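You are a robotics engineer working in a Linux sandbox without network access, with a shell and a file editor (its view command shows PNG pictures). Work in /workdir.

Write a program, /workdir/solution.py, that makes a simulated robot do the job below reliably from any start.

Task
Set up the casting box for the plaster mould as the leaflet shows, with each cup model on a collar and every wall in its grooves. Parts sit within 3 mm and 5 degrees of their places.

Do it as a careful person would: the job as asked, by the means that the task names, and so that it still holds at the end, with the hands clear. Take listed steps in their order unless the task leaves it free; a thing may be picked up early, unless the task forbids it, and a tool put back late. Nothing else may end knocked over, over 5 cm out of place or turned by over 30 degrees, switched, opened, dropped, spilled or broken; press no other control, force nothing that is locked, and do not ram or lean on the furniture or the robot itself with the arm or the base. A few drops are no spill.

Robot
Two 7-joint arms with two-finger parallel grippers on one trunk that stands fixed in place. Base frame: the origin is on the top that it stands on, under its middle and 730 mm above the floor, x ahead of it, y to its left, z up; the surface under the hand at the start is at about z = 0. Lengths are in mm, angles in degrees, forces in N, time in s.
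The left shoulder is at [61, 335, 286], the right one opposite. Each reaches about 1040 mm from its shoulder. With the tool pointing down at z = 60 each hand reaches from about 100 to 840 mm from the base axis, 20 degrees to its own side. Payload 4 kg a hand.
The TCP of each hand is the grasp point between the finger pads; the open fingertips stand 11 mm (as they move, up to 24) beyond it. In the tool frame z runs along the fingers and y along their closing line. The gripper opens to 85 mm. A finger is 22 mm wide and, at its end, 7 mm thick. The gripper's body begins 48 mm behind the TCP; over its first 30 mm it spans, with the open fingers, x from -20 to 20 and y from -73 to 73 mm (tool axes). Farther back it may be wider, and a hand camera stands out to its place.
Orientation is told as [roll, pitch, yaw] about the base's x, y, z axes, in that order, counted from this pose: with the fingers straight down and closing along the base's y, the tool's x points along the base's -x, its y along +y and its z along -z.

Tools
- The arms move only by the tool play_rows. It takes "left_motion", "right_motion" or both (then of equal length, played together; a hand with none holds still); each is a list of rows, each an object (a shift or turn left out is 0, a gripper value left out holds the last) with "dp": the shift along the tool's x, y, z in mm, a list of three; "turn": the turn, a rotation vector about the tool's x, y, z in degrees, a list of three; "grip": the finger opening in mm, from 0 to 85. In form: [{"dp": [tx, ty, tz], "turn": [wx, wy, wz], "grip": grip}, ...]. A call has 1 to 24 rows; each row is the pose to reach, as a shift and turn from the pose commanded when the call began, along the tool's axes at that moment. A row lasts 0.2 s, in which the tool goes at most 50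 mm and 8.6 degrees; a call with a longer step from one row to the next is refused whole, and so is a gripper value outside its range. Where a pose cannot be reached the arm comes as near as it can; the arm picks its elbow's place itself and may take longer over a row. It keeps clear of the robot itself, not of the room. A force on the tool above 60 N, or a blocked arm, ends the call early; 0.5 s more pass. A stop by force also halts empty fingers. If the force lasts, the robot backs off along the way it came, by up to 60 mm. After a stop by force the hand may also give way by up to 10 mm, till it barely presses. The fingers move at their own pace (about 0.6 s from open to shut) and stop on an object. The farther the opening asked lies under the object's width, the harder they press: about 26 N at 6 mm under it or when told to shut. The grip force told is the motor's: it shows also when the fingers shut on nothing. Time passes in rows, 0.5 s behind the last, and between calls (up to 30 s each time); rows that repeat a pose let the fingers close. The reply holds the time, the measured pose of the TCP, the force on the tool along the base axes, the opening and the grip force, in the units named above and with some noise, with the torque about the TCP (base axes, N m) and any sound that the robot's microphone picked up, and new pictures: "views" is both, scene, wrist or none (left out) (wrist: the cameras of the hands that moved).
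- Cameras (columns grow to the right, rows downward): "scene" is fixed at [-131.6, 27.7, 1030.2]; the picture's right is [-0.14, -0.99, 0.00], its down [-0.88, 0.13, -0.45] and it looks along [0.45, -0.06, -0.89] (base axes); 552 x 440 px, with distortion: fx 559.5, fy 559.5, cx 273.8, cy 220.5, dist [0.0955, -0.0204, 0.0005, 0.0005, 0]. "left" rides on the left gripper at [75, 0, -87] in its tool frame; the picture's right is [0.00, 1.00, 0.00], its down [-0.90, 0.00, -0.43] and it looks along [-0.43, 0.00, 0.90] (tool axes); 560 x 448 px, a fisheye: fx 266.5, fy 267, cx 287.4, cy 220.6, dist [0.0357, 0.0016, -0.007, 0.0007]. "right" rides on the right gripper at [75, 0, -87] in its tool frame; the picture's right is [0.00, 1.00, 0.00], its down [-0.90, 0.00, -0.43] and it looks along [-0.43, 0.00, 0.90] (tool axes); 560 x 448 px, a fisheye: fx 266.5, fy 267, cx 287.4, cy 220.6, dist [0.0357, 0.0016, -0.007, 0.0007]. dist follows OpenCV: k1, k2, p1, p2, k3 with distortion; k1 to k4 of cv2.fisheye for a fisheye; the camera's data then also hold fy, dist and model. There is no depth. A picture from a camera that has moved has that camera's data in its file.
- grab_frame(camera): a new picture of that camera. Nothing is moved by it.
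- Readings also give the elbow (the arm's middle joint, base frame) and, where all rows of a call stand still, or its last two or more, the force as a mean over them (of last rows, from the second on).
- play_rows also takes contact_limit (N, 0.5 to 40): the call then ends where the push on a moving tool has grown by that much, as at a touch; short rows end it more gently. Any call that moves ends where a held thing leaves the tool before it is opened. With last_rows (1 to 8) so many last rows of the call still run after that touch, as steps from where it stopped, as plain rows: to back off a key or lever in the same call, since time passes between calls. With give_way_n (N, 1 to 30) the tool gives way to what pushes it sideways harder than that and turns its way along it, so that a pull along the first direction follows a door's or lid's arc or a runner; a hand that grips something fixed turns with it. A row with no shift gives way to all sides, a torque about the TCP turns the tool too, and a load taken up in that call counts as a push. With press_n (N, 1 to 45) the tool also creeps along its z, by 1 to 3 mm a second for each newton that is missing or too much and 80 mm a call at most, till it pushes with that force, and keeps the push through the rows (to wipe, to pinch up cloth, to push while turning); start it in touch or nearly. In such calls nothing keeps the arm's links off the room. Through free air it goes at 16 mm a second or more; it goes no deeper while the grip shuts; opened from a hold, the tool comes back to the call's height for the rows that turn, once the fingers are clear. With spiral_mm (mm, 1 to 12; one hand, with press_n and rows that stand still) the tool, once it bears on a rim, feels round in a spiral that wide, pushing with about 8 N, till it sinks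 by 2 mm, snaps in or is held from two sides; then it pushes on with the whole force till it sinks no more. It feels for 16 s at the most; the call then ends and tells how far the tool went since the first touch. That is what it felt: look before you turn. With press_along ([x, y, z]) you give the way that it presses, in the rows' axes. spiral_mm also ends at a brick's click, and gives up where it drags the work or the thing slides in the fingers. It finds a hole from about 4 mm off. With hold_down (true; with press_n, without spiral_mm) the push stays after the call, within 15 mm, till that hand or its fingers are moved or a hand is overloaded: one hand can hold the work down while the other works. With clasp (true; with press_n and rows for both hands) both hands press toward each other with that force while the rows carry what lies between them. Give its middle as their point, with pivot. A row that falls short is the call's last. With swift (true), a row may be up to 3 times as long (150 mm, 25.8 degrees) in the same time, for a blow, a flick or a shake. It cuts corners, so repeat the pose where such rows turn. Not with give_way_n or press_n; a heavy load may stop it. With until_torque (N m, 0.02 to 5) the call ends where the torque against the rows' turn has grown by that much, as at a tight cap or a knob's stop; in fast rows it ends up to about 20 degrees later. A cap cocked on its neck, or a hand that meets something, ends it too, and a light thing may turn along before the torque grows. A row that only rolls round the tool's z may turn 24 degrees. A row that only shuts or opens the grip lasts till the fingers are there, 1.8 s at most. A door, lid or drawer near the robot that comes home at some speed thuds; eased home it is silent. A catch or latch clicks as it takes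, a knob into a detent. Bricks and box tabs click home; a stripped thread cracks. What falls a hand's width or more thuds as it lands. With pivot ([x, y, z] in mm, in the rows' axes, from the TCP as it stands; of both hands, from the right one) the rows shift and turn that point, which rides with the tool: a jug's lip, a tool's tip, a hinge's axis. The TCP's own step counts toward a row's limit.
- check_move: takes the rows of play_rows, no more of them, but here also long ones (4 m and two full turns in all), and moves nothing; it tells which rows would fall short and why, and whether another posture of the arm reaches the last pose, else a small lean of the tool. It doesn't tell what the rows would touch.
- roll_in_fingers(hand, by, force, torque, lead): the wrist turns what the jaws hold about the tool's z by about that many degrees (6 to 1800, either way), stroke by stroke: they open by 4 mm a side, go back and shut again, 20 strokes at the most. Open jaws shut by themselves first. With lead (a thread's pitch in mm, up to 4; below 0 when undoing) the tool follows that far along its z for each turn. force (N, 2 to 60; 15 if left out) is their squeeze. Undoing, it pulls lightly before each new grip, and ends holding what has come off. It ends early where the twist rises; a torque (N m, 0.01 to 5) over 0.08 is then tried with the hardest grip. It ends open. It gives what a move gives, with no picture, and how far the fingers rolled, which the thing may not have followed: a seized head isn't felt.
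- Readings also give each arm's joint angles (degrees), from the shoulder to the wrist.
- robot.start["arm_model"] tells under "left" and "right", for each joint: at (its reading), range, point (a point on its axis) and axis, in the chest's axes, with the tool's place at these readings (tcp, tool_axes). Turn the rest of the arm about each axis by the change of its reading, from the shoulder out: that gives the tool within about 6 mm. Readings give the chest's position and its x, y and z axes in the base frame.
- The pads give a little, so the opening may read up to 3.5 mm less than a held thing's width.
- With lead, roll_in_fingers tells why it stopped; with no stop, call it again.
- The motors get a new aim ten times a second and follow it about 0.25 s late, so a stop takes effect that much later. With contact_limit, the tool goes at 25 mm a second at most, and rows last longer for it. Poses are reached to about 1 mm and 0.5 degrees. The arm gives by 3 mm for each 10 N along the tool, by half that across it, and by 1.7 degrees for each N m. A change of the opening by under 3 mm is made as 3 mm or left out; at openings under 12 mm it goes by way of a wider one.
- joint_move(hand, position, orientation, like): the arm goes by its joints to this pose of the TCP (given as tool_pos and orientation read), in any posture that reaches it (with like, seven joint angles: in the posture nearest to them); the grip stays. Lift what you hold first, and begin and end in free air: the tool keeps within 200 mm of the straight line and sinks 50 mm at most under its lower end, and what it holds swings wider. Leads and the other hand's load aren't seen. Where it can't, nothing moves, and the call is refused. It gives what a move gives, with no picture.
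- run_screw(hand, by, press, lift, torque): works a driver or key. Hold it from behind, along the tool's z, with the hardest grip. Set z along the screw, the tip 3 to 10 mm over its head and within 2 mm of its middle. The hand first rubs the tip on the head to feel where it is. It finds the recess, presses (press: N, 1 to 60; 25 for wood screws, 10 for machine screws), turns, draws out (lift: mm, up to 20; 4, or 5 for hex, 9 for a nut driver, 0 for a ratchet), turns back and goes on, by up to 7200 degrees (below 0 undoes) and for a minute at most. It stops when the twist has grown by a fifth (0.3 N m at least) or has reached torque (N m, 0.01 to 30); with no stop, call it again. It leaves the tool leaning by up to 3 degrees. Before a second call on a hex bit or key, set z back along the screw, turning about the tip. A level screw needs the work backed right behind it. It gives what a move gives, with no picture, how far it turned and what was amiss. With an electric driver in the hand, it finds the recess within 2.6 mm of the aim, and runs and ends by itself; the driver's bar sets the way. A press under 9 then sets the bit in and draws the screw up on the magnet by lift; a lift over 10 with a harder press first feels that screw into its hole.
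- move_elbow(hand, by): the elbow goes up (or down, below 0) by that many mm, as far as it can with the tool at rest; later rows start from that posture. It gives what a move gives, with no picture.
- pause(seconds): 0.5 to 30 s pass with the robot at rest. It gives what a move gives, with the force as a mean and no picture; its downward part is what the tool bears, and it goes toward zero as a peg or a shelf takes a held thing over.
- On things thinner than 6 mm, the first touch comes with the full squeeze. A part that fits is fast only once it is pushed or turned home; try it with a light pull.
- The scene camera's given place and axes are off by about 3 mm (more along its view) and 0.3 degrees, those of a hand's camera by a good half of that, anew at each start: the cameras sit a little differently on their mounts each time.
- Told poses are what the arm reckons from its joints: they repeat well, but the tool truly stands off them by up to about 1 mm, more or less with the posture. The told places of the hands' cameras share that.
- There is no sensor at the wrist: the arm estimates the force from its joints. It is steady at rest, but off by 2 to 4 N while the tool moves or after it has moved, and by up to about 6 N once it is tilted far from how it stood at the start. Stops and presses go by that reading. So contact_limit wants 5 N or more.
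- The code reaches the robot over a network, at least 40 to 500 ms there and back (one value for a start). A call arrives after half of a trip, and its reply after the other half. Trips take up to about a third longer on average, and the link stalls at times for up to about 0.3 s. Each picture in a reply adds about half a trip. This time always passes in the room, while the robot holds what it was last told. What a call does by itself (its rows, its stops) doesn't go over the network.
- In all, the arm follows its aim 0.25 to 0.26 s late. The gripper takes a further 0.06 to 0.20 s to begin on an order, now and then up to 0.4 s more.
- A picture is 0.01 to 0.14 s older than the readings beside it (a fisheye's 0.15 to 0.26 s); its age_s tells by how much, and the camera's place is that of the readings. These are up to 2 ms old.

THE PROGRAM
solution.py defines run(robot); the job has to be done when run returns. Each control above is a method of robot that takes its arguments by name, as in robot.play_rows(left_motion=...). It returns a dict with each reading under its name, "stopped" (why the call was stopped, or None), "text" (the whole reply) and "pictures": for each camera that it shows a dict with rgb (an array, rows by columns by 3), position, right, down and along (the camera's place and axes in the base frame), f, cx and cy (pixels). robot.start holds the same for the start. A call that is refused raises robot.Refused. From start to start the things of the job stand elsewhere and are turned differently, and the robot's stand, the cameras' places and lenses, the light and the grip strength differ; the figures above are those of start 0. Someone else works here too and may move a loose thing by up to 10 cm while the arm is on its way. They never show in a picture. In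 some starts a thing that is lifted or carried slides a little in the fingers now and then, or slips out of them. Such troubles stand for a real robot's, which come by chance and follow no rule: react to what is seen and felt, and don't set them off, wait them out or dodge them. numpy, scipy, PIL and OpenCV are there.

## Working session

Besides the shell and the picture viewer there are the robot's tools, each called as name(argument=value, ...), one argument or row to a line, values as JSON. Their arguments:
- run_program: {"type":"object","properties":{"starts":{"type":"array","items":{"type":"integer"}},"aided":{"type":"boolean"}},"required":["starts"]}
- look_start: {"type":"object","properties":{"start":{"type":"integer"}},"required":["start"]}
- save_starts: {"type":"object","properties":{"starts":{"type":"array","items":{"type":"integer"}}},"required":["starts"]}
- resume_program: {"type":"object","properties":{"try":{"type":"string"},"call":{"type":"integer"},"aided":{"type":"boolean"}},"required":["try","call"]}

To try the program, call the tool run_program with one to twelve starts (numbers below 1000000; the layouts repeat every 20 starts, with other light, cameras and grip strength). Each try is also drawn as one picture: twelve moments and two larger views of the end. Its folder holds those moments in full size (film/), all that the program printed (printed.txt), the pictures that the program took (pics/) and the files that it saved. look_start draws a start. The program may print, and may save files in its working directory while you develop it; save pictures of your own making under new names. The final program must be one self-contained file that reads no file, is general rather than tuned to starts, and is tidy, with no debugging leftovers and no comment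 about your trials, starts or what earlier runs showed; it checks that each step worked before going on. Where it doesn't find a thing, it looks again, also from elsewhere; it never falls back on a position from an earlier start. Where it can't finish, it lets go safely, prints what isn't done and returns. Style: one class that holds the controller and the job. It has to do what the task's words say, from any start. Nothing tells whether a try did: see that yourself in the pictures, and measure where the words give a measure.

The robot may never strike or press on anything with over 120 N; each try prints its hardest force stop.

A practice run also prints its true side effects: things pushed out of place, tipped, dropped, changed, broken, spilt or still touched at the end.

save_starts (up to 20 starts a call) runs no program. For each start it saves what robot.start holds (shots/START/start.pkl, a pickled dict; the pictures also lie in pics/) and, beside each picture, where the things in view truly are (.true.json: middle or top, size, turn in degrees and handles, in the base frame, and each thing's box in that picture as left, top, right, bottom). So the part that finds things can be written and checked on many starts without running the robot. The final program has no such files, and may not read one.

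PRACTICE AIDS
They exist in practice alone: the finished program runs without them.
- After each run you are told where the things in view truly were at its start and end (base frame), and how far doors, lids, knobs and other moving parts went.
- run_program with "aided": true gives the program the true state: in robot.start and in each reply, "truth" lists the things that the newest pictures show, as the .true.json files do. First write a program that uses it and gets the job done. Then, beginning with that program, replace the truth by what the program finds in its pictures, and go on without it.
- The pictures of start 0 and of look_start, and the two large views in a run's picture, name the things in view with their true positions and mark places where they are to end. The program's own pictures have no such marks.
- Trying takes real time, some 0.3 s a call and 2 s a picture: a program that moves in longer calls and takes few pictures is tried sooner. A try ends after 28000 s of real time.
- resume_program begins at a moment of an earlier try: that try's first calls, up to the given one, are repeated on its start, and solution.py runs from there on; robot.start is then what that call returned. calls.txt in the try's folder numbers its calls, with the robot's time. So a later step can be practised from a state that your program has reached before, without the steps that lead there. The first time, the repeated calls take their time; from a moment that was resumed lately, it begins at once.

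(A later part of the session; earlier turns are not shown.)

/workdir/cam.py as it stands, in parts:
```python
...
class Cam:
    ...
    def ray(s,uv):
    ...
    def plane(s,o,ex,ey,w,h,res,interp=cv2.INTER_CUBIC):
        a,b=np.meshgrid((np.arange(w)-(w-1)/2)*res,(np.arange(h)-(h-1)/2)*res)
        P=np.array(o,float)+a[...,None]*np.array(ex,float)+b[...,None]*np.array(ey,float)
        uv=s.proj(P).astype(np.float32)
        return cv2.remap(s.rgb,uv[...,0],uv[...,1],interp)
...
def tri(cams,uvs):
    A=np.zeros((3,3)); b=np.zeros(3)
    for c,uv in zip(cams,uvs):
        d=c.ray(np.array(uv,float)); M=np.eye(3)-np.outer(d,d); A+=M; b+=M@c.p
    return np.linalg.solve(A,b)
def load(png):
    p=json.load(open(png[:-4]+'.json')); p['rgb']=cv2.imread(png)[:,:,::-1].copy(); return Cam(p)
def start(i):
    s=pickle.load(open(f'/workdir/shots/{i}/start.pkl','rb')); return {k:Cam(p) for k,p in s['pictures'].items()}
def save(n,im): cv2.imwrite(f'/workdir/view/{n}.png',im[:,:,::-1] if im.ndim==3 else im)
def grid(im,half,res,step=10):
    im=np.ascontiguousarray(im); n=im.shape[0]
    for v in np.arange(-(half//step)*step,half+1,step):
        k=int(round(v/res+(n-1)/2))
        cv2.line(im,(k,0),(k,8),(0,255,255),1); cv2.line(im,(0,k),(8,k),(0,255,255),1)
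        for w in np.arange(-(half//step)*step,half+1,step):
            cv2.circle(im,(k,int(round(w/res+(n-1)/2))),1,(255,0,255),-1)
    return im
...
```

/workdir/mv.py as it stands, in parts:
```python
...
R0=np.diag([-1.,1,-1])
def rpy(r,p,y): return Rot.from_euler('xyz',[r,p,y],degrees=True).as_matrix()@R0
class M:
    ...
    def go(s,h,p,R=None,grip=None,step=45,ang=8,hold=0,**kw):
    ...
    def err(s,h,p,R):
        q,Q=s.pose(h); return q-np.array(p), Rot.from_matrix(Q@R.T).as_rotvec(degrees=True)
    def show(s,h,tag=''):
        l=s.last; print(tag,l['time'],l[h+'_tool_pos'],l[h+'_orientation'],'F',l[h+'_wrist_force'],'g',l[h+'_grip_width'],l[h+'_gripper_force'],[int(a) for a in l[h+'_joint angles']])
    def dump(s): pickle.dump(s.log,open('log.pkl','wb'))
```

View /workdir/view/a.png

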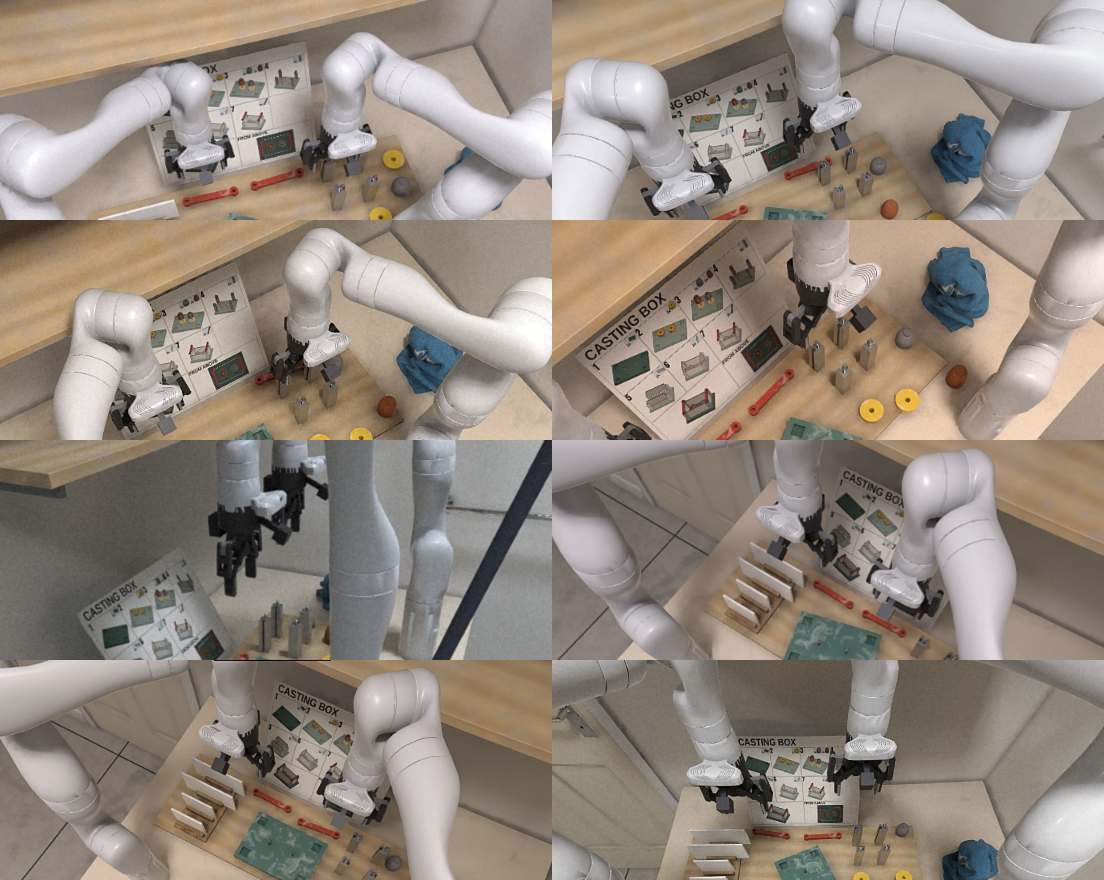

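```bash
cd /workdir && python3 -c "
from cam import *
for i,uv,bx in ((3,(0,88),310),(3,(420,0),310),(4,(0,75),353),(7,(0,148),360),(7,(300,25),360),(9,(0,122),360),(11,(53,45),360),(11,(160,5),360),(17,(552,125),360),(19,(552,118),360)):
    c=start(i)['scene']; d=c.ray(np.array(uv,float))
    print(i,[ (z,np.round((c.p+d*(z-c.p[2])/d[2])[:2]-[bx-360,0]).tolist()) for z in (600,620,640,660,680,700)])
"
```

```text
3 [(600, [453.0, 307.0]), (620, [436.0, 300.0]), (640, [418.0, 294.0]), (660, [400.0, 287.0]), (680, [383.0, 280.0]), (700, [365.0, 274.0])]
3 [(600, [440.0, -402.0]), (620, [422.0, -390.0]), (640, [405.0, -378.0]), (660, [388.0, -366.0]), (680, [370.0, -354.0]), (700, [353.0, -342.0])]
4 [(600, [485.0, 237.0]), (620, [462.0, 231.0]), (640, [440.0, 226.0]), (660, [417.0, 220.0]), (680, [394.0, 214.0]), (700, [372.0, 208.0])]
7 [(600, [422.0, 272.0]), (620, [406.0, 269.0]), (640, [391.0, 266.0]), (660, [375.0, 264.0]), (680, [359.0, 261.0]), (700, [344.0, 258.0])]
7 [(600, [388.0, -231.0]), (620, [373.0, -220.0]), (640, [358.0, -210.0]), (660, [344.0, -199.0]), (680, [329.0, -189.0]), (700, [314.0, -179.0])]
9 [(600, [453.0, 197.0]), (620, [436.0, 197.0]), (640, [419.0, 196.0]), (660, [402.0, 196.0]), (680, [385.0, 196.0]), (700, [368.0, 195.0])]
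11 [(600, [458.0, 450.0]), (620, [405.0, 511.0]), (640, [352.0, 572.0]), (660, [298.0, 632.0]), (680, [245.0, 693.0]), (700, [191.0, 753.0])]
11 [(600, [462.0, 181.0]), (620, [408.0, 269.0]), (640, [354.0, 356.0]), (660, [300.0, 444.0]), (680, [247.0, 531.0]), (700, [193.0, 619.0])]
17 [(600, [406.0, -325.0]), (620, [387.0, -318.0]), (640, [367.0, -311.0]), (660, [348.0, -304.0]), (680, [328.0, -297.0]), (700, [309.0, -289.0])]
19 [(600, [410.0, -376.0]), (620, [392.0, -366.0]), (640, [373.0, -357.0]), (660, [354.0, -348.0]), (680, [335.0, -338.0]), (700, [316.0, -329.0])]
```

```bash
cd /workdir && cat mv.py > solution.py; cat >> solution.py <<'E'
def run(robot):
    np.set_printoptions(precision=2,suppress=True)
    m=M(robot)
    for h,y in (('right',-100),('left',140)):
        p=m.cmd[h][0].copy(); p[0]-=70; m.go(h,p)
    h='right'; m.go(h,[300,-120,200],rpy(0,0,0)); m.go(h,[380,-380,200])
    h='left'
    m.go(h,[300,100,220],rpy(0,0,0))
    m.go(h,[330,60,250],rpy(0,0,-90))
    for p in ([330,-50,330],[250,-50,380],[430,-20,380]):
        m.go(h,p,rpy(0,-85,-90),hold=2,views='wrist')
    m.go(h,[330,100,230],rpy(0,0,-90)); m.go(h,[350,380,200],rpy(0,0,0))
    h='right'
    if abs(robot.start['right_tool_pos'][0]-384)<1:
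      for p,yaw in (([330,-100,200],0),([250,-30,180],-60),([200,0,200],-120)):
        R=rpy(0,0,yaw); p=np.array(p,float)
        m.go(h,p,R); print('arrive',*m.err(h,p,R),m.last['right_joint angles'])
        m.go(h,p,R,hold=3); print(' hold',*m.err(h,p,R))
        for i in range(3):
            e,w=m.err(h,p,R); c,C=m.cmd[h]
            m.go(h,c-e,Rot.from_rotvec(-w,degrees=True).as_matrix()@C,hold=1); print(' corr',*m.err(h,p,R))
        c,C=m.cmd[h]
        for dz in (3,6,12,20):
            m.go(h,c-[0,0,dz],C,step=1.5); print(' down',dz,*m.err(h,p-[0,0,dz],R),m.last['right_wrist_force'])
    m.dump()
E
```

```text
(no output)
```

run_program(
  starts=[0,3,7],
)

```text
start 0: the program ran to its end; ended at 79 s after 38 calls; force stops 0; side effects: none; picture: runs/006_start0/film.png
truly, at the start (base frame, mm): casting base middle [248.0, -34.0, 35.0], turned -6.0 degrees; model collar middle [281.0, -218.0, 19.0], turned 13.0 degrees; cup model middle [283.0, -420.0, 38.0], turned -70.0 degrees; model collar middle [155.0, -293.0, 7.0], turned -102.0 degrees; cup model middle [350.0, -405.0, 32.0], turned -90.0 degrees; corner post middle [350.0, -230.0, 68.0], turned -98.0 degrees; corner post middle [350.0, -315.0, 68.0], turned -93.0 degrees; corner post middle [435.0, -230.0, 68.0], turned 2.0 degrees; corner post middle [435.0, -315.0, 68.0], turned 7.0 degrees; long wall middle [435.0, 255.0, 66.0], turned -90.0 degrees; long wall middle [375.0, 255.0, 66.0], turned -90.0 degrees; short wall middle [315.0, 255.0, 66.0], turned -90.0 degrees; short wall middle [255.0, 255.0, 66.0], turned -90.0 degrees; tie bar middle [465.0, 75.0, 19.0], turned -92.0 degrees; tie bar middle [492.0, -130.0, 19.0], turned -83.0 degrees; wall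 holder middle [345.0, 255.0, 28.0], turned -90.0 degrees
truly, at the end (base frame, mm): casting base middle [248.0, -34.0, 35.0], turned -6.0 degrees; model collar middle [281.0, -218.0, 19.0], turned 13.0 degrees; cup model middle [283.0, -420.0, 38.0], turned -70.0 degrees; model collar middle [155.0, -293.0, 7.0], turned -102.0 degrees; cup model middle [350.0, -405.0, 32.0], turned -90.0 degrees; corner post middle [350.0, -230.0, 68.0], turned -98.0 degrees; corner post middle [350.0, -315.0, 68.0], turned -93.0 degrees; corner post middle [435.0, -230.0, 68.0], turned 2.0 degrees; corner post middle [435.0, -315.0, 68.0], turned 7.0 degrees; long wall middle [435.0, 255.0, 66.0], turned -90.0 degrees; long wall middle [375.0, 255.0, 66.0], turned -90.0 degrees; short wall middle [315.0, 255.0, 66.0], turned -90.0 degrees; short wall middle [255.0, 255.0, 66.0], turned -90.0 degrees; tie bar middle [465.0, 75.0, 19.0], turned -92.0 degrees; tie bar middle [492.0, -130.0, 19.0], turned -83.0 degrees; wall holder middle [345.0, 255.0, 28.0], turned -90.0 degrees
-0.1 -1.1 -0.6] [0. 0. 0.] [1.6, 0.7, -0.4]
 down 6 [ 0.2 -1.  -0.4] [0.  0.  0.1] [0.3, -0.4, -0.9]
 down 12 [ 0.9 -0.8 -0.5] [0. 0. 0.] [-0.3, 0.5, -1.1]
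 down 20 [ 0.  -0.8 -0.4] [0.  0.  0.1] [0.1, -2.1, -1.0]
   TEXT ['right hand out of reach, approached as far as the arm can: row 6 (row 6: joint 1 at its end (1 is at the shoulder); short by 8.0 mm and 4.0 degrees)']
arrive [ 26.1 -21.9   0.8] [ 0.33 -0.25 18.4 ] [175.3, -41.6, 94.1, 116.5, 46.0, 67.5, 37.4]
 hold [ 26.2 -22.    0.8] [ 0.33 -0.25 18.4 ]
   TEXT ['right hand out of reach, approached as far as the arm can: row 1 (row 1: joint 1 at its end (1 is at the shoulder); short by 10.0 mm and 5.0 degrees)']
 corr [ 26.3 -20.6   0.6] [ 0.61 -0.28 17.1 ]
   TEXT ['right hand out of reach, approached as far as the arm can: row 1 (row 1: joint 1 at its end (1 is at the shoulder); short by 8.0 mm and 3.0 degrees)']
 corr [ 22.9 -19.9   1.5] [ 0.78 -0.54 13.9 ]
   TEXT ['right hand out of reach, approached as far as the arm can: row 1 (row 1: joint 1 at its end (1 is at the shoulder); short by 9.0 mm and 3.0 degrees)']
 corr [ 16.3 -20.8   2.3] [ 0.77 -0.56 10.5 ]
 down 3 [ 16.7 -20.3   2. ] [ 1.4  -0.61 10.09] [0.7, 0.5, -1.4]
   TEXT ['right hand out of reach, approached as far as the arm can: row 2 (row 2: joint 1 at its end (1 is at the shoulder); short by 3.0 mm and 1.0 degrees)']
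 down 6 [ 18.3 -20.2   4.9] [ 1.41 -0.97 10.09] [0.9, -0.7, -1.6]
 down 12 [ 18.9 -19.4   5. ] [ 1.75 -1.1  10.09] [-0.4, -0.5, -1.6]
   TEXT ['right hand out of reach, approached as far as the arm can: row 4 (row 4: joint 1 at its end (1 is at the shoulder); short by 4.0 mm and 1.0 degrees)', 'the right upper arm leant on something, up to 25 N']
 down 20 [ 19.7 -19.7  10.3] [ 1.75 -1.1  10.09] [1.2, -1.3, -1.5]
arrive [110.1 -46.9  14.6] [ 3.34 -2.84 59.4 ] [168.9, -42.7, 88.5, 111.7, 45.8, 71.2, 24.0]
 hold [110.2 -47.3  14.1] [ 3.13 -2.84 59.5 ]
 corr [  13.5 -116.7   -6.5] [-0.09  0.05 -0.3 ]
   TEXT ['right hand out of reach, approached as far as the arm can: row 3 (row 3: joint 1 at its end (1 is at the shoulder); short by 5.0 mm and 0.0 degrees)']
 corr [-89.9 -70.6   3.3] [ 0.22 -0.01  0.2 ]
 corr [-103.7   43.2    7.3] [ 0.36  0.02 -0.2 ]
 down 3 [-103.6   43.     7.8] [ 0.41  0.11 -0.2 ] [0.7, -0.6, -2.4]
 down 6 [-103.6   43.1    8.2] [ 0.41  0.11 -0.2 ] [-1.4, -0.1, -1.8]
 down 12 [-103.    43.6    8.1] [ 0.41  0.11 -0.2 ] [0.4, -0.5, 0.0]
 down 20 [-103.3   43.7    7.6] [ 0.41  0.11 -0.2 ] [-0.2, -0.6, 0.4]

start 3: the program ran to its end; ended at 11 s after 6 calls; force stops 0; side effects: none; picture: runs/006_start3/film.png
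truly, at the start (base frame, mm): casting base middle [211.0, -79.0, 36.0], turned 58.0 degrees; model collar middle [383.0, -474.0, 19.0], turned 157.0 degrees; cup model middle [138.0, -440.0, 32.0], turned -85.0 degrees; model collar middle [233.0, -382.0, 19.0], turned 93.0 degrees; cup model middle [301.0, -463.0, 32.0], turned -90.0 degrees; corner post middle [300.0, -288.0, 68.0], turned -98.0 degrees; corner post middle [300.0, -373.0, 68.0], turned -93.0 degrees; corner post middle [385.0, -288.0, 68.0], turned 2.0 degrees; corner post middle [385.0, -373.0, 68.0], turned 7.0 degrees; long wall middle [384.0, 197.0, 66.0], turned -90.0 degrees; long wall middle [324.0, 197.0, 66.0], turned -90.0 degrees; short wall middle [264.0, 197.0, 66.0], turned -90.0 degrees; short wall middle [204.0, 197.0, 66.0], turned -90.0 degrees; tie bar middle [414.0, 18.0, 19.0], turned -92.0 degrees; tie bar middle [415.0, -162.0, 19.0], turned -88.0 degrees; mould board middle [310.0, -93.0, 6.0], turned -90.0 degrees
truly, at the end (base frame, mm): casting base middle [211.0, -79.0, 36.0], turned 58.0 degrees; model collar middle [383.0, -474.0, 19.0], turned 157.0 degrees; cup model middle [138.0, -440.0, 32.0], turned -85.0 degrees; model collar middle [233.0, -382.0, 19.0], turned 93.0 degrees; cup model middle [301.0, -463.0, 32.0], turned -90.0 degrees; corner post middle [300.0, -288.0, 68.0], turned -98.0 degrees; corner post middle [300.0, -373.0, 68.0], turned -93.0 degrees; corner post middle [385.0, -288.0, 68.0], turned 2.0 degrees; corner post middle [385.0, -373.0, 68.0], turned 7.0 degrees; long wall middle [384.0, 197.0, 66.0], turned -90.0 degrees; long wall middle [324.0, 197.0, 66.0], turned -90.0 degrees; short wall middle [264.0, 197.0, 66.0], turned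 -90.0 degrees; short wall middle [204.0, 197.0, 66.0], turned -90.0 degrees; tie bar middle [414.0, 18.0, 19.0], turned -92.0 degrees; tie bar middle [415.0, -162.0, 19.0], turned -88.0 degrees; wall holder middle [294.0, 197.0, 28.0], turned -90.0 degrees
   TEXT ['the left upper arm leant on something, up to 28 N', 'stops so far: 1', 'stopped in row 12 (left hand): the arm was blocked (upper arm on something outside); the commanded pose is now the measured one']

start 7: the program ran to its end; ended at 26 s after 11 calls; force stops 0; side effects: none; picture: runs/006_start7/film.png
truly, at the start (base frame, mm): casting base middle [258.0, -50.0, 35.0], turned -1.0 degrees; model collar middle [260.0, -230.0, 19.0], turned -90.0 degrees; cup model middle [258.0, -431.0, 38.0], turned -170.0 degrees; model collar middle [222.0, -327.0, 19.0], turned -16.0 degrees; cup model middle [435.0, -389.0, 32.0], turned 105.0 degrees; corner post middle [350.0, -230.0, 68.0], turned -98.0 degrees; corner post middle [350.0, -315.0, 68.0], turned -93.0 degrees; corner post middle [435.0, -230.0, 68.0], turned 2.0 degrees; corner post middle [435.0, -315.0, 68.0], turned 7.0 degrees; long wall middle [435.0, 255.0, 66.0], turned -90.0 degrees; long wall middle [375.0, 255.0, 66.0], turned -90.0 degrees; short wall middle [315.0, 255.0, 66.0], turned -90.0 degrees; short wall middle [255.0, 255.0, 66.0], turned -90.0 degrees; tie bar middle [393.0, 124.0, 19.0], turned -173.0 degrees; tie bar middle [488.0, -257.0, 19.0], turned 80.0 degrees; mould board middle [360.0, -35.0, 6.0], turned -90.0 degrees
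truly, at the end (base frame, mm): casting base middle [258.0, -50.0, 35.0], turned -1.0 degrees; model collar middle [260.0, -230.0, 19.0], turned -90.0 degrees; cup model middle [258.0, -431.0, 38.0], turned -170.0 degrees; model collar middle [222.0, -327.0, 19.0], turned -16.0 degrees; cup model middle [435.0, -389.0, 32.0], turned 105.0 degrees; corner post middle [350.0, -230.0, 68.0], turned -98.0 degrees; corner post middle [350.0, -315.0, 68.0], turned -93.0 degrees; corner post middle [435.0, -230.0, 68.0], turned 2.0 degrees; corner post middle [435.0, -315.0, 68.0], turned 7.0 degrees; long wall middle [435.0, 255.0, 66.0], turned -90.0 degrees; long wall middle [375.0, 255.0, 66.0], turned -90.0 degrees; short wall middle [315.0, 255.0, 66.0], turned -90.0 degrees; short wall middle [255.0, 255.0, 66.0], turned -90.0 degrees; tie bar middle [393.0, 124.0, 19.0], turned -173.0 degrees; tie bar middle [488.0, -257.0, 19.0], turned 80.0 degrees; wall holder middle [345.0, 255.0, 28.0], turned -90.0 degrees
```

```bash
cd /workdir && head -12 runs/006_start0/printed.txt | cut -c1-200; python3 -c "
from cam import *
ims=[]
for s in (0,7):
  L=pickle.load(open(f'runs/006_start{s}/log.pkl','rb'))
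  ims.append(np.hstack([l['pictures']['left']['rgb'] for l in L]))
save('a',np.vstack(ims))
"
```

```text
arrive [ 0.8 -0.7  0.4] [0. 0. 0.] [165.2, -28.6, 106.9, 113.8, 31.5, 61.2, 107.5]
 hold [-0.5  0.5  0.2] [0.  0.  0.1]
 corr [0.1 0.1 0.1] [0. 0. 0.]
 corr [0.  0.1 0.1] [0. 0. 0.]
 corr [0.  0.1 0.1] [0. 0. 0.]
 down 3 [-0.1 -1.1 -0.6] [0. 0. 0.] [1.6, 0.7, -0.4]
 down 6 [ 0.2 -1.  -0.4] [0.  0.  0.1] [0.3, -0.4, -0.9]
 down 12 [ 0.9 -0.8 -0.5] [0. 0. 0.] [-0.3, 0.5, -1.1]
 down 20 [ 0.  -0.8 -0.4] [0.  0.  0.1] [0.1, -2.1, -1.0]
   TEXT ['right hand out of reach, approached as far as the arm can: row 6 (row 6: joint 1 at its end (1 is at the shoulder); short by 8.0 mm and 4.0 degrees)']
arrive [ 26.1 -21.9   0.8] [ 0.33 -0.25 18.4 ] [175.3, -41.6, 94.1, 116.5, 46.0, 67.5, 37.4]
 hold [ 26.2 -22.    0.8] [ 0.33 -0.25 18.4 ]
```

View /workdir/view/a.png

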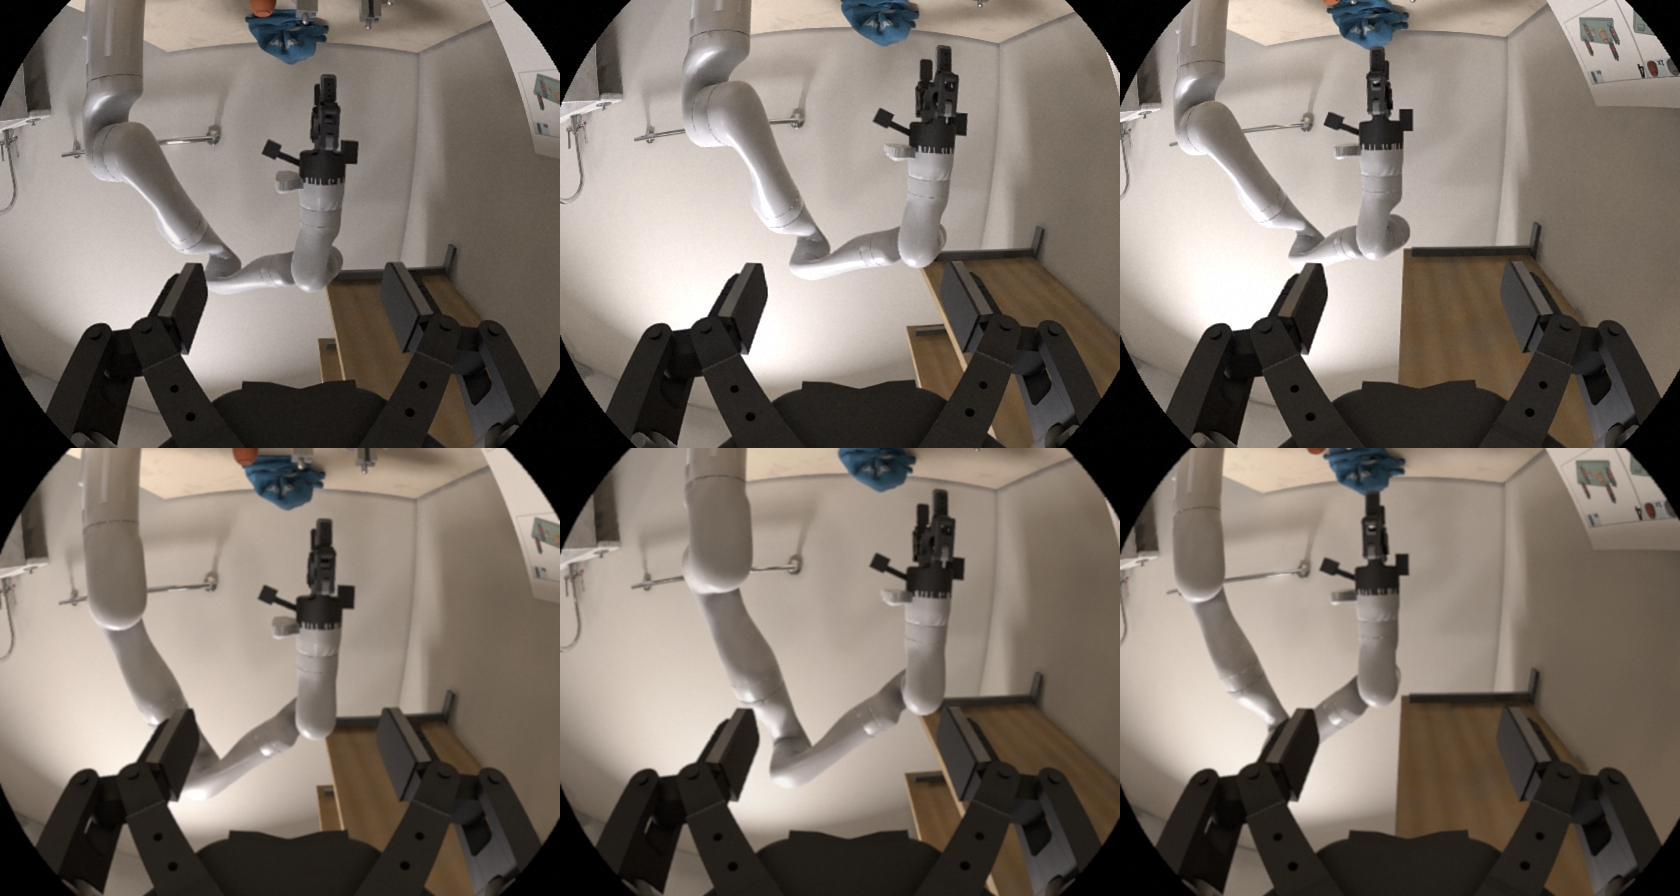

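```bash
cd /workdir && python3 -c "
from cam import *
np.set_printoptions(precision=0,suppress=True)
for s,pts in ((0,[[(328,285),(340,380)],[(361,268),(395,340)],[(285,255),(279,440)]]),(7,[[(327,285),(339,380)],[(361,268),(395,340)],[(282,255),(277,440)]])):
  L=pickle.load(open(f'runs/006_start{s}/log.pkl','rb'))
  C=[Cam(l['pictures']['left']) for l in L]
  A=[];b=[]
  for c,ps in zip(C,pts):
    for uv in ps:
      d=c.ray(np.array(uv,float)); n=np.array([d[2],-d[0]]); n/=np.linalg.norm(n); A.append(n); b.append(n@c.p[[0,2]])
  x=np.linalg.lstsq(np.array(A),np.array(b),rcond=None)[0]; print(s,'edge',x,np.array(A)@x-b)
  print(' bracket',tri(C,[(449,272),(476,253),(413,251)]), tri([C[0],C[2]],[(328,272),(292,249)]))
  print(L[0]['right_tool_pos'],L[0]['right_joint angles'],L[0]['right_elbow'])
L=pickle.load(open(f'runs/006_start0/log.pkl','rb'))
c=Cam(L[0]['pictures']['left']); p=np.array(L[0]['right_tool_pos'])
a=grid(c.plane(p+[0,0,150],(-1,0,0),(0,0,1),800,800,0.5),200,0.5,20)
c=Cam(L[2]['pictures']['left']);b=grid(c.plane(p+[0,0,150],(-1,0,0),(0,0,1),800,800,0.5),200,0.5,20)
save('a',(np.hstack([a,b])/255.)**0.6*255)
" 2>&1 | grep -v WARN
```

```text
0 edge [422. 623.] [-6.  9.  0. -1. -3.  0.]
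 bracket [ 740. -471.  593.] [ 441. -569.  635.]
[380.5, -380.2, 199.8] [108.7, -35.9, 90.7, 118.8, 39.7, 66.6, 144.0] [149.0, -555.1, 630.0]
7 edge [416. 617.] [-5.  8.  0. -2.  0. -2.]
 bracket [ 739. -472.  597.] [ 439. -569.  638.]
[380.3, -380.2, 199.6] [-45.1, 14.6, -43.3, 116.1, 12.5, 53.7, 175.2] [127.1, -406.9, 694.0]
```

View /workdir/view/a.png

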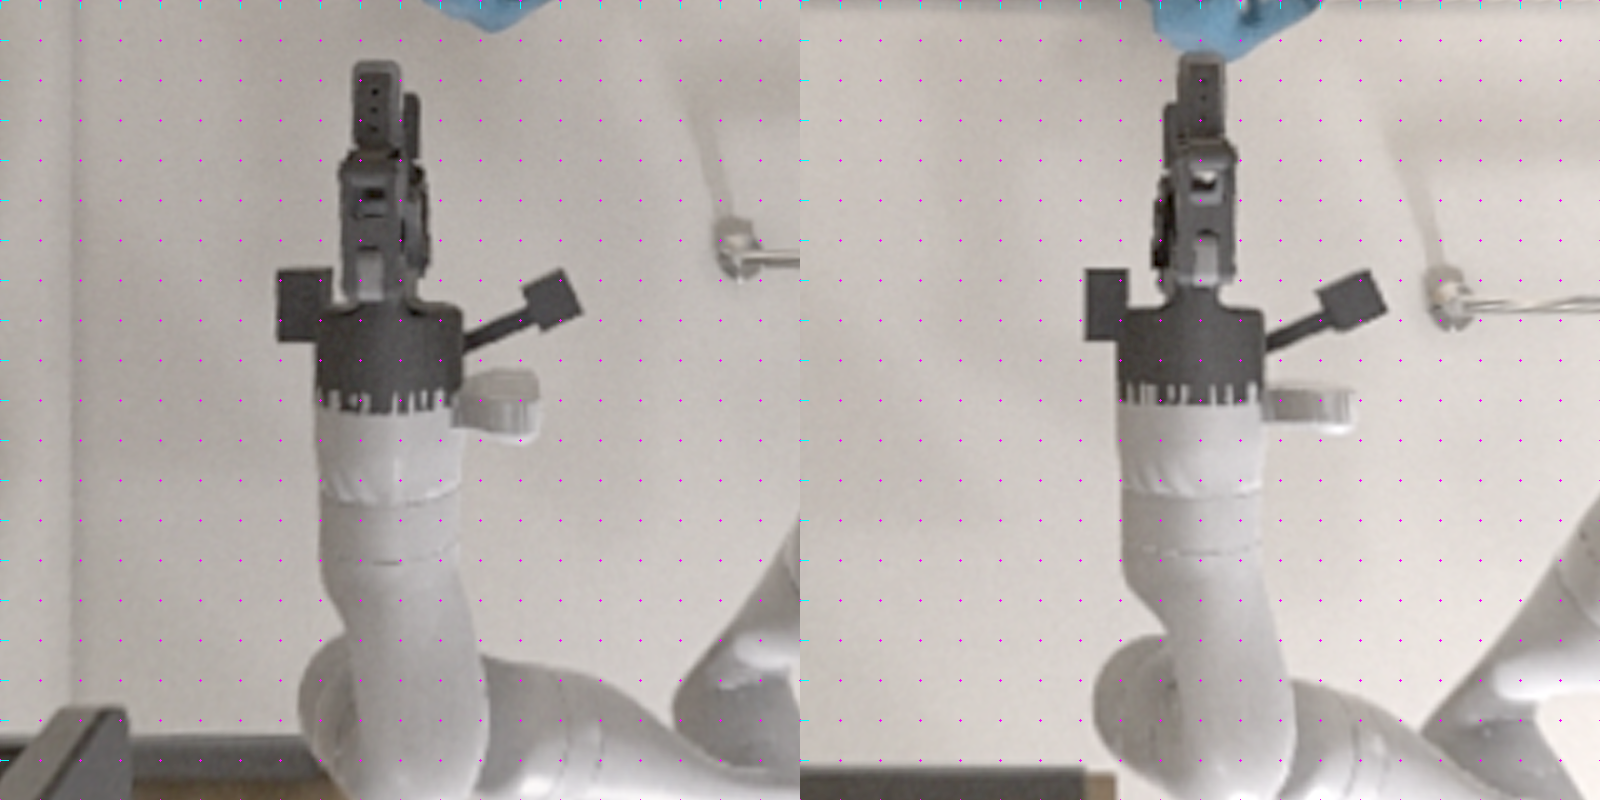

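```bash
cd /workdir && cat > kin.py <<'E'
import numpy as np
from scipy.spatial.transform import Rotation as Rot
def rotm(a,t):
    K=np.array([[0,-a[2],a[1]],[a[2],0,-a[0]],[-a[1],a[0],0]]); return np.eye(3)+np.sin(t)*K+(1-np.cos(t))*K@K
class Kin:
    def __init__(s,start,h):
        m=start['arm_model'][h]; c=np.array(start['chest position'])
        s.at=np.radians(m['at']); s.pt=np.array(m['point'])+c; s.ax=np.array(m['axis']); s.ax/=np.linalg.norm(s.ax,axis=1)[:,None]
        s.tcp=np.array(m['tcp'])+c; s.T=np.array(m['tool_axes']).T; s.rng=np.array(m['range'])
        s.side=1 if h=='left' else -1
    def fk(s,q):
        R=np.eye(3); t=np.zeros(3); P=[];A=[]
        for i in range(7):
            P.append(R@s.pt[i]+t); A.append(R@s.ax[i])
            r=rotm(s.ax[i],np.radians(q[i])-s.at[i]); t=t+R@(s.pt[i]-r@s.pt[i]); R=R@r
        return R@s.tcp+t,R@s.T,np.array(P),np.array(A)
    def ik(s,p,R,j3=0,q=None):
        if q is None:
            w=p-310*R[:,2]-s.pt[1]; az=np.degrees(np.arctan2(w[1],w[0]))
            q=np.array([-s.side*az,20,0,110,0,50,0.])
            Q=s.fk(q)[1]; a=np.degrees(np.arctan2((Q.T@R)[1,0],(Q.T@R)[0,0]))
            q[6]=a*np.sign(s.fk(q)[3][6]@Q[:,2])
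        q=np.array(q,float); q[2]=j3; f=[0,1,3,4,5,6]
        for i in range(40):
            a,Q,P,A=s.fk(q); e=np.r_[p-a,300*Rot.from_matrix(R@Q.T).as_rotvec()]
            if np.linalg.norm(e)<0.05: q[6]=(q[6]+180)%360-180; return q
            J=np.hstack([np.cross(A,a-P),300*A]).T[:,f]
            d=np.degrees(np.linalg.solve(J.T@J+25*np.eye(6),J.T@e)); q[f]+=d*min(1,25/abs(d).max())
E
cat mv.py kin.py > solution.py; cat >> solution.py <<'E'
def jm(m,h,p,R,j3=0):
    q=K[h].ik(np.array(p,float),R,j3); t=m.last['time']
    o=Rot.from_matrix(R@R0).as_euler('xyz',degrees=True)
    try: m.last=m.r.joint_move(hand=h,position=list(map(float,p)),orientation=list(map(float,o)),like=list(map(float,q)))
    except m.r.Refused as e: print('REFUSED',e); return
    m.cmd[h]=(np.array(p,float),R)
    print('jm %.1f'%(m.last['time']-t),q.round(),m.last[h+'_joint angles'],*m.err(h,p,R),[l for l in m.last['text'].split('\n') if not l.startswith(('left_','right_','chest','time','left j','right j'))])
K={}
def run(robot):
    np.set_printoptions(precision=1,suppress=True)
    m=M(robot)
    for h in ('left','right'):
        K[h]=Kin(robot.start,h)
        p=m.cmd[h][0].copy(); p[0]-=70; m.go(h,p)
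    jm(m,'left',[300,500,200],rpy(0,0,0))
    h='right'
    jm(m,h,[300,-200,230],rpy(0,0,0))
    for p,yaw in (([330,-100,200],0),([250,-30,180],-60),([200,0,200],-150),([350,100,200],-240)):
        R=rpy(0,0,yaw); p=np.array(p,float)
        jm(m,h,p,R)
        for i in range(2): m.last=robot.pause(seconds=0.5); print(' pause',*m.err(h,p,R))
        m.go(h,p,R); print(' hold',*m.err(h,p,R))
        p=p-[0,0,50]; m.go(h,p,R,step=25); print(' down50',*m.err(h,p,R),m.last[h+'_joint angles'])
        for i in range(2): m.last=robot.pause(seconds=0.5); print(' pause',*m.err(h,p,R))
        for i in range(6):
            e,w=m.err(h,p,R); c,C=m.cmd[h]; p=p-[0,0,2]
            m.go(h,c-e*0.7-[0,0,2],Rot.from_rotvec(-w*0.7,degrees=True).as_matrix()@C,step=1.2); a=m.err(h,p,R); f=m.last['right_wrist_force']
            m.last=robot.pause(seconds=0.5);  print(' corr',*a,f,'|',*m.err(h,p,R),m.last['right_wrist_force'])
    m.dump()
E
```

```text
(no output)
```

run_program(
  starts=[0],
)

```text
start 0: the program ran to its end; ended at 141 s after 80 calls; force stops 0; side effects: none; picture: runs/007_start0/film.png
truly, at the start (base frame, mm): casting base middle [248.0, -34.0, 35.0], turned -6.0 degrees; model collar middle [281.0, -218.0, 19.0], turned 13.0 degrees; cup model middle [283.0, -420.0, 38.0], turned -70.0 degrees; model collar middle [155.0, -293.0, 7.0], turned -102.0 degrees; cup model middle [350.0, -405.0, 32.0], turned -90.0 degrees; corner post middle [350.0, -230.0, 68.0], turned -98.0 degrees; corner post middle [350.0, -315.0, 68.0], turned -93.0 degrees; corner post middle [435.0, -230.0, 68.0], turned 2.0 degrees; corner post middle [435.0, -315.0, 68.0], turned 7.0 degrees; long wall middle [435.0, 255.0, 66.0], turned -90.0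 degrees; long wall middle [375.0, 255.0, 66.0], turned -90.0 degrees; short wall middle [315.0, 255.0, 66.0], turned -90.0 degrees; short wall middle [255.0, 255.0, 66.0], turned -90.0 degrees; tie bar middle [465.0, 75.0, 19.0], turned -92.0 degrees; tie bar middle [492.0, -130.0, 19.0], turned -83.0 degrees; wall holder middle [345.0, 255.0, 28.0], turned -90.0 degrees
truly, at the end (base frame, mm): casting base middle [248.0, -34.0, 35.0], turned -6.0 degrees; model collar middle [281.0, -218.0, 19.0], turned 13.0 degrees; cup model middle [283.0, -420.0, 38.0], turned -70.0 degrees; model collar middle [155.0, -293.0, 7.0], turned -102.0 degrees; cup model middle [350.0, -405.0, 32.0], turned -90.0 degrees; corner post middle [350.0, -230.0, 68.0], turned -98.0 degrees; corner post middle [350.0, -315.0, 68.0], turned -93.0 degrees; corner post middle [435.0, -230.0, 68.0], turned 2.0 degrees; corner post middle [435.0, -315.0, 68.0], turned 7.0 degrees; long wall middle [435.0, 255.0, 66.0], turned -90.0 degrees; long wall middle [375.0, 255.0, 66.0], turned -90.0 degrees; short wall middle [315.0, 255.0, 66.0], turned -90.0 degrees; short wall middle [255.0, 255.0, 66.0], turned -90.0 degrees; tie bar middle [465.0, 75.0, 19.0], turned -92.0 degrees; tie bar middle [492.0, -130.0, 19.0], turned -83.0 degrees; mould board middle [360.0, -35.0, 6.0], turned -90.0 degrees
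] [0.4, 0.2, -0.2]
 corr [ 0.1  0.  -0.4] [-0.1  0.  -0. ] [0.8, 0.2, -0.3] | [ 0.1  0.  -0.3] [-0.1  0.  -0. ] [0.8, 0.2, -0.4]
 corr [-0.2 -0.3  0.6] [ 0.3  0.1 -0.1] [0.6, -1.2, -1.1] | [-0.2 -0.1  0.6] [ 0.4 -0.  -0. ] [0.6, -1.2, -1.1]
 corr [-0.2  0.2  0.4] [-0.1  0.  -0. ] [-0.8, -0.6, -1.1] | [-0.2  0.2  0.5] [-0.1  0.  -0. ] [-0.8, -0.5, -1.1]
jm 6.3 [ 67.  14.   0. 112.  -0.  54. -37.] [66.7, 14.1, -0.4, 111.8, 0.4, 53.9, -37.4] [-0.4 -0.2  0.2] [ 0.1 -0.3 -0.1] []
 pause [-0.4 -0.3  0. ] [ 0.1 -0.3 -0. ]
 pause [-0.4 -0.3  0. ] [ 0.1 -0.3 -0. ]
 hold [-0.4 -0.3  0. ] [ 0.1 -0.3 -0. ]
 down50 [-0.1 -0.   0. ] [ 0.  -0.2 -0. ] [66.4, 19.1, -0.7, 116.4, 0.6, 44.5, -37.6]
 pause [-0.1 -0.   0. ] [ 0.1 -0.3 -0. ]
 pause [-0.1 -0.   0. ] [ 0.1 -0.3 -0. ]
 corr [-0.1  0.1 -0.7] [ 0.1  0.3 -0.1] [-0.4, -0.8, -1.2] | [ 0.   0.2 -0.4] [ 0.1  0.2 -0. ] [-0.4, -0.9, -1.1]
 corr [0.  0.  0.6] [ 0.1  0.3 -0. ] [-1.0, 0.4, -1.8] | [0.  0.  0.7] [ 0.1  0.2 -0. ] [-1.0, 0.5, -1.8]
 corr [ 0.  -0.4  0.2] [-0.4  0.   0. ] [0.7, -0.1, -1.2] | [ 0.  -0.3  0.4] [-0.3 -0.1  0. ] [0.7, -0.1, -1.3]
 corr [ 0.2  0.1 -0.5] [-0.3 -0.1  0. ] [0.7, -0.2, -0.4] | [ 0.2 -0.  -0.5] [-0.3 -0.1  0. ] [0.7, -0.2, -0.4]
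 corr [ 0.3  0.1 -0.6] [ 0.1 -0.   0. ] [0.1, -0.8, -0.8] | [ 0.4  0.2 -0.5] [ 0.2 -0.1  0. ] [0.1, -0.7, -0.8]
 corr [-0.8  0.2  0.4] [ 0.2 -0.1  0. ] [1.4, 0.3, -1.8] | [-0.7  0.2  0.5] [ 0.2 -0.1  0. ] [1.4, 0.3, -1.8]
jm 5.0 [  56.   33.    0.   81.   -0.   66. -116.] [56.1, 33.3, 0.7, 80.7, -0.7, 66.0, -115.0] [ 0.  -0.3  0.1] [0.1 0.2 0.2] []
 pause [-0.2 -0.3  0.1] [0.1 0.2 0.3]
 pause [-0.2 -0.3  0.1] [0.1 0.2 0.3]
 hold [-0.2 -0.3  0.1] [0.1 0.2 0.3]
 down50 [ 0.4  0.  -0.6] [0.1 0.2 0.3] [56.2, 36.6, 0.9, 84.9, -0.9, 58.5, -114.8]
 pause [ 0.4  0.1 -0.3] [0.1 0.2 0.3]
 pause [ 0.4  0.  -0.3] [0.1 0.2 0.3]
 corr [-0.3 -0.1 -0.1] [ 0.1 -0.3 -0.3] [0.1, -0.6, -1.7] | [-0.3  0.   0. ] [ 0.1 -0.3 -0.2] [0.1, -0.5, -1.8]
 corr [ 0.5 -0.1  0.5] [-0.2 -0.  -0.2] [0.7, -2.0, 0.2] | [0.1 0.1 0. ] [-0.2 -0.  -0.2] [0.5, -2.0, 0.1]
 corr [0.4 0.  0. ] [-0.2 -0.  -0.2] [0.7, -0.6, -1.1] | [0.4 0.1 0.3] [-0.2 -0.  -0.2] [0.7, -0.6, -1.1]
 corr [-0.5 -0.5  0. ] [ 0.3 -0.1  0.3] [2.4, -0.6, -1.5] | [-0.4 -0.4 -0.1] [ 0.3 -0.1  0.3] [2.4, -0.6, -1.6]
 corr [-0.3 -0.2  0.4] [-0.2 -0.  -0.2] [0.8, -1.3, -1.3] | [-0.5 -0.1  0.5] [-0.1  0.  -0.2] [0.8, -1.3, -1.4]
 corr [-0.4  0.  -0.2] [-0.2 -0.  -0.2] [-0.3, -1.5, -1.3] | [-0.4  0.1  0. ] [-0.1  0.  -0.2] [-0.4, -1.5, -1.3]
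```

```bash
cd /workdir && head -30 runs/007_start0/printed.txt
```

```text
jm 15.5 [ -36.    6.    0.  122.   -0.   52. -144.] [-31.2, 6.4, 4.8, 121.8, -0.7, 52.0, -143.5] [0.2 0.1 0.2] [-0.1  0.1 -0.1] []
jm 4.7 [ 28.   1.   0. 121.  -0.  58. 152.] [37.4, 0.7, 9.4, 121.4, -0.2, 57.9, 152.1] [ 0.  -0.1 -0.1] [0.  0.1 0. ] []
jm 1.7 [ 40.  14.   0. 112.  -0.  54. 140.] [43.8, 13.9, 3.8, 112.1, -0.7, 54.3, 140.4] [-0.5  0.6 -0.1] [-0.4  0.   0. ] []
 pause [ 0.6  0.3 -0.2] [ 0.1 -0.1  0. ]
 pause [ 0.6  0.3 -0.3] [ 0.1 -0.1  0. ]
 hold [ 0.6  0.2 -0.3] [ 0.1 -0.1  0. ]
 down50 [-0.1 -0.2 -0.4] [0. 0. 0.] [42.5, 18.7, 2.9, 117.1, -1.3, 44.3, 141.2]
 pause [-0.1 -0.1  0. ] [ 0.1 -0.1  0. ]
 pause [-0.1 -0.2  0. ] [ 0.1 -0.1  0. ]
 corr [-0.2 -0.3  0.1] [ 0.  -0.1  0. ] [-0.5, -1.0, -0.9] | [-0.1 -0.3  0.3] [ 0.1 -0.1  0. ] [-0.5, -1.0, -0.9]
 corr [-0.2 -0.3 -0.3] [ 0.  -0.1  0. ] [-0.4, 0.1, -1.4] | [-0.2 -0.3 -0.1] [ 0.1 -0.1  0. ] [-0.4, 0.0, -1.5]
 corr [ 0.1  0.9 -0.3] [ 0.  -0.1  0. ] [-0.1, 0.0, -1.5] | [ 0.2  0.8 -0.1] [ 0.1 -0.1  0. ] [-0.1, 0.0, -1.5]
 corr [0.3 0.  0.3] [-0.2  0.3  0. ] [-0.3, -0.5, 0.1] | [0.3 0.  0.4] [-0.2  0.3  0. ] [-0.3, -0.6, 0.1]
 corr [ 0.2  0.4 -0.1] [-0.2  0.3  0. ] [-0.1, -0.9, -1.0] | [0.3 0.4 0.1] [-0.2  0.3  0. ] [-0.2, -0.8, -1.1]
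 corr [-0.1 -0.4 -0.6] [ 0.2 -0.3  0. ] [0.8, 1.2, -2.5] | [ 0.  -0.3 -0.4] [ 0.2 -0.3  0. ] [0.8, 1.2, -2.5]
jm 5.0 [ 57.  16.   0. 114.  -0.  50.  63.] [60.3, 15.6, 3.6, 114.1, -1.2, 50.4, 63.8] [ 0.1 -0.2  0.5] [-0.1  0.  -0.1] []
 pause [ 0.1 -0.2  0.2] [-0.1  0.  -0. ]
 pause [ 0.1 -0.2  0.2] [-0.1  0.  -0. ]
 hold [ 0.1 -0.2  0.2] [-0.1  0.  -0. ]
 down50 [0.2 0.  0.1] [-0.3  0.1 -0. ] [59.6, 21.2, 2.8, 118.3, -1.4, 40.9, 64.0]
 pause [ 0.4 -0.3  0.1] [-0.1  0.  -0. ]
 pause [ 0.3 -0.3  0. ] [-0.1  0.  -0. ]
 corr [-0.7  0.3  0.4] [-0.2  0.1 -0. ] [1.3, -1.4, -1.7] | [-0.6  0.4  0.5] [-0.1  0.  -0. ] [1.2, -1.4, -1.7]
 corr [0.4 0.2 0.3] [ 0.4 -0.  -0. ] [2.7, -0.5, -1.7] | [ 0.5  0.1 -0.6] [ 0.3  0.1 -0. ] [1.5, -1.0, -0.9]
 corr [-0.5 -0.3  0. ] [-0.1  0.  -0. ] [0.3, 0.2, -0.1] | [-0.3 -0.2  0.1] [-0.1  0.  -0. ] [0.4, 0.2, -0.2]
 corr [ 0.1  0.  -0.4] [-0.1  0.  -0. ] [0.8, 0.2, -0.3] | [ 0.1  0.  -0.3] [-0.1  0.  -0. ] [0.8, 0.2, -0.4]
 corr [-0.2 -0.3  0.6] [ 0.3  0.1 -0.1] [0.6, -1.2, -1.1] | [-0.2 -0.1  0.6] [ 0.4 -0.  -0. ] [0.6, -1.2, -1.1]
 corr [-0.2  0.2  0.4] [-0.1  0.  -0. ] [-0.8, -0.6, -1.1] | [-0.2  0.2  0.5] [-0.1  0.  -0. ] [-0.8, -0.5, -1.1]
jm 6.3 [ 67.  14.   0. 112.  -0.  54. -37.] [66.7, 14.1, -0.4, 111.8, 0.4, 53.9, -37.4] [-0.4 -0.2  0.2] [ 0.1 -0.3 -0.1] []
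 pause [-0.4 -0.3  0. ] [ 0.1 -0.3 -0. ]
```

```bash
cd /workdir && cat > jm.py <<'E'
K={}
def jm(m,h,p,R,j3=0):
    q=K[h].ik(np.array(p,float),R,j3)
    o=Rot.from_matrix(R@R0).as_euler('xyz',degrees=True)
    try: m.last=m.r.joint_move(hand=h,position=list(map(float,p)),orientation=list(map(float,o)),like=list(map(float,q)))
    except m.r.Refused as e: print('REFUSED',p,q,e); m.dump(); raise SystemExit
    m.cmd[h]=(np.array(p,float),R)
    extra=[l for l in m.last['text'].split('\n') if not l.startswith(('left_','right_','chest','time','left j','right j'))]
    if extra: print(p,extra)
    if m.last['stopped']: m.dump(); raise SystemExit
def shot(m,h,tag):
    m.last=m.r.pause(seconds=0.5); r=dict(m.last); r['pictures']=m.r.grab_frame(camera=h)['pictures']; r['tag']=tag; m.log.append(r)
def begin(robot):
    np.set_printoptions(precision=1,suppress=True)
    m=M(robot)
    for h in ('left','right'):
        K[h]=Kin(robot.start,h)
        p=m.cmd[h][0].copy(); p[0]-=70; m.go(h,p)
    jm(m,'left',[300,500,200],rpy(0,0,60))
    jm(m,'right',[300,-200,230],rpy(0,0,0))
    return m
E
cat mv.py kin.py jm.py > solution.py; cat >> solution.py <<'E'
def run(robot):
    m=begin(robot); h='right'
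    for p,yaw,pit in (([300,20,130],0,0),([290,50,90],-47,0),([267,51,130],-90,0),([250,80,130],-160,0),([230,60,90],-227,0),([270,51,90],-137,-25),([300,0,90],-47,-30)):
        jm(m,h,p,rpy(0,pit,yaw)); shot(m,h,'base')
    jm(m,h,[300,0,230],rpy(0,0,-47))
    jm(m,'left',[330,90,290],rpy(0,-90,-90))  if 0 else None
    jm(m,h,[330,-150,230],rpy(0,0,-47))
    jm(m,'left',[330,200,250],rpy(0,0,60))
    jm(m,'left',[300,70,290],rpy(0,-90,-90))
    for name,p,yaw,op,cl in (('collar',[264,-179,36],-45,75,45),('post',[348,-166,112],-7,50,15),('red',[316,-359,40],-60,70,35),('grey',[392,-351,38],-180,66,35),('bar',[447,-61,39],-90,40,8)):
        p=np.array(p,float); R=rpy(0,0,yaw)
        jm(m,h,[p[0],min(p[1],-150),230],R); m.go(h,[p[0],p[1],190],R,grip=op); shot(m,h,name+' high')
        m.go(h,p+[0,0,45],R,step=25); shot(m,h,name+' near')
        m.go(h,p,R,step=10); shot(m,h,name+' at')
        m.go(h,p,R,grip=cl); m.show(h,name); shot(m,h,name+' grip')
        m.go(h,[p[0],p[1],230],R,step=25); m.show(h,name); shot(m,h,name+' up')
        z=330 if name=='post' else 265
        jm(m,h,[300,-150,240],rpy(0,0,-90))
        jm(m,h,[300,-20,z],rpy(0,0,-90)); shot(m,'left',name+' side')
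        m.go(h,[300,-40 if name=='post' else -20,z-20],rpy(0,-35,90)@np.diag([-1,-1,1.]) ); shot(m,'left',name+' under')
        m.go(h,[300,-40,z],rpy(0,0,-90))
        m.go(h,[300,-30,z],rpy(0,0,-10)); shot(m,'left',name+' side2')
        jm(m,h,[300,-150,240],rpy(0,0,-60))
        jm(m,h,[p[0],min(p[1],-150),230],R); m.go(h,[p[0],p[1],230],R); shot(m,h,name+' back'); m.go(h,p+[0,0,10],R,step=25); m.go(h,p+[0,0,0.5],R,step=3); m.go(h,p+[0,0,0.5],R,grip=op)
        m.go(h,[p[0],p[1],230],R,step=25)
    m.dump()
E
```

```text
(no output)
```

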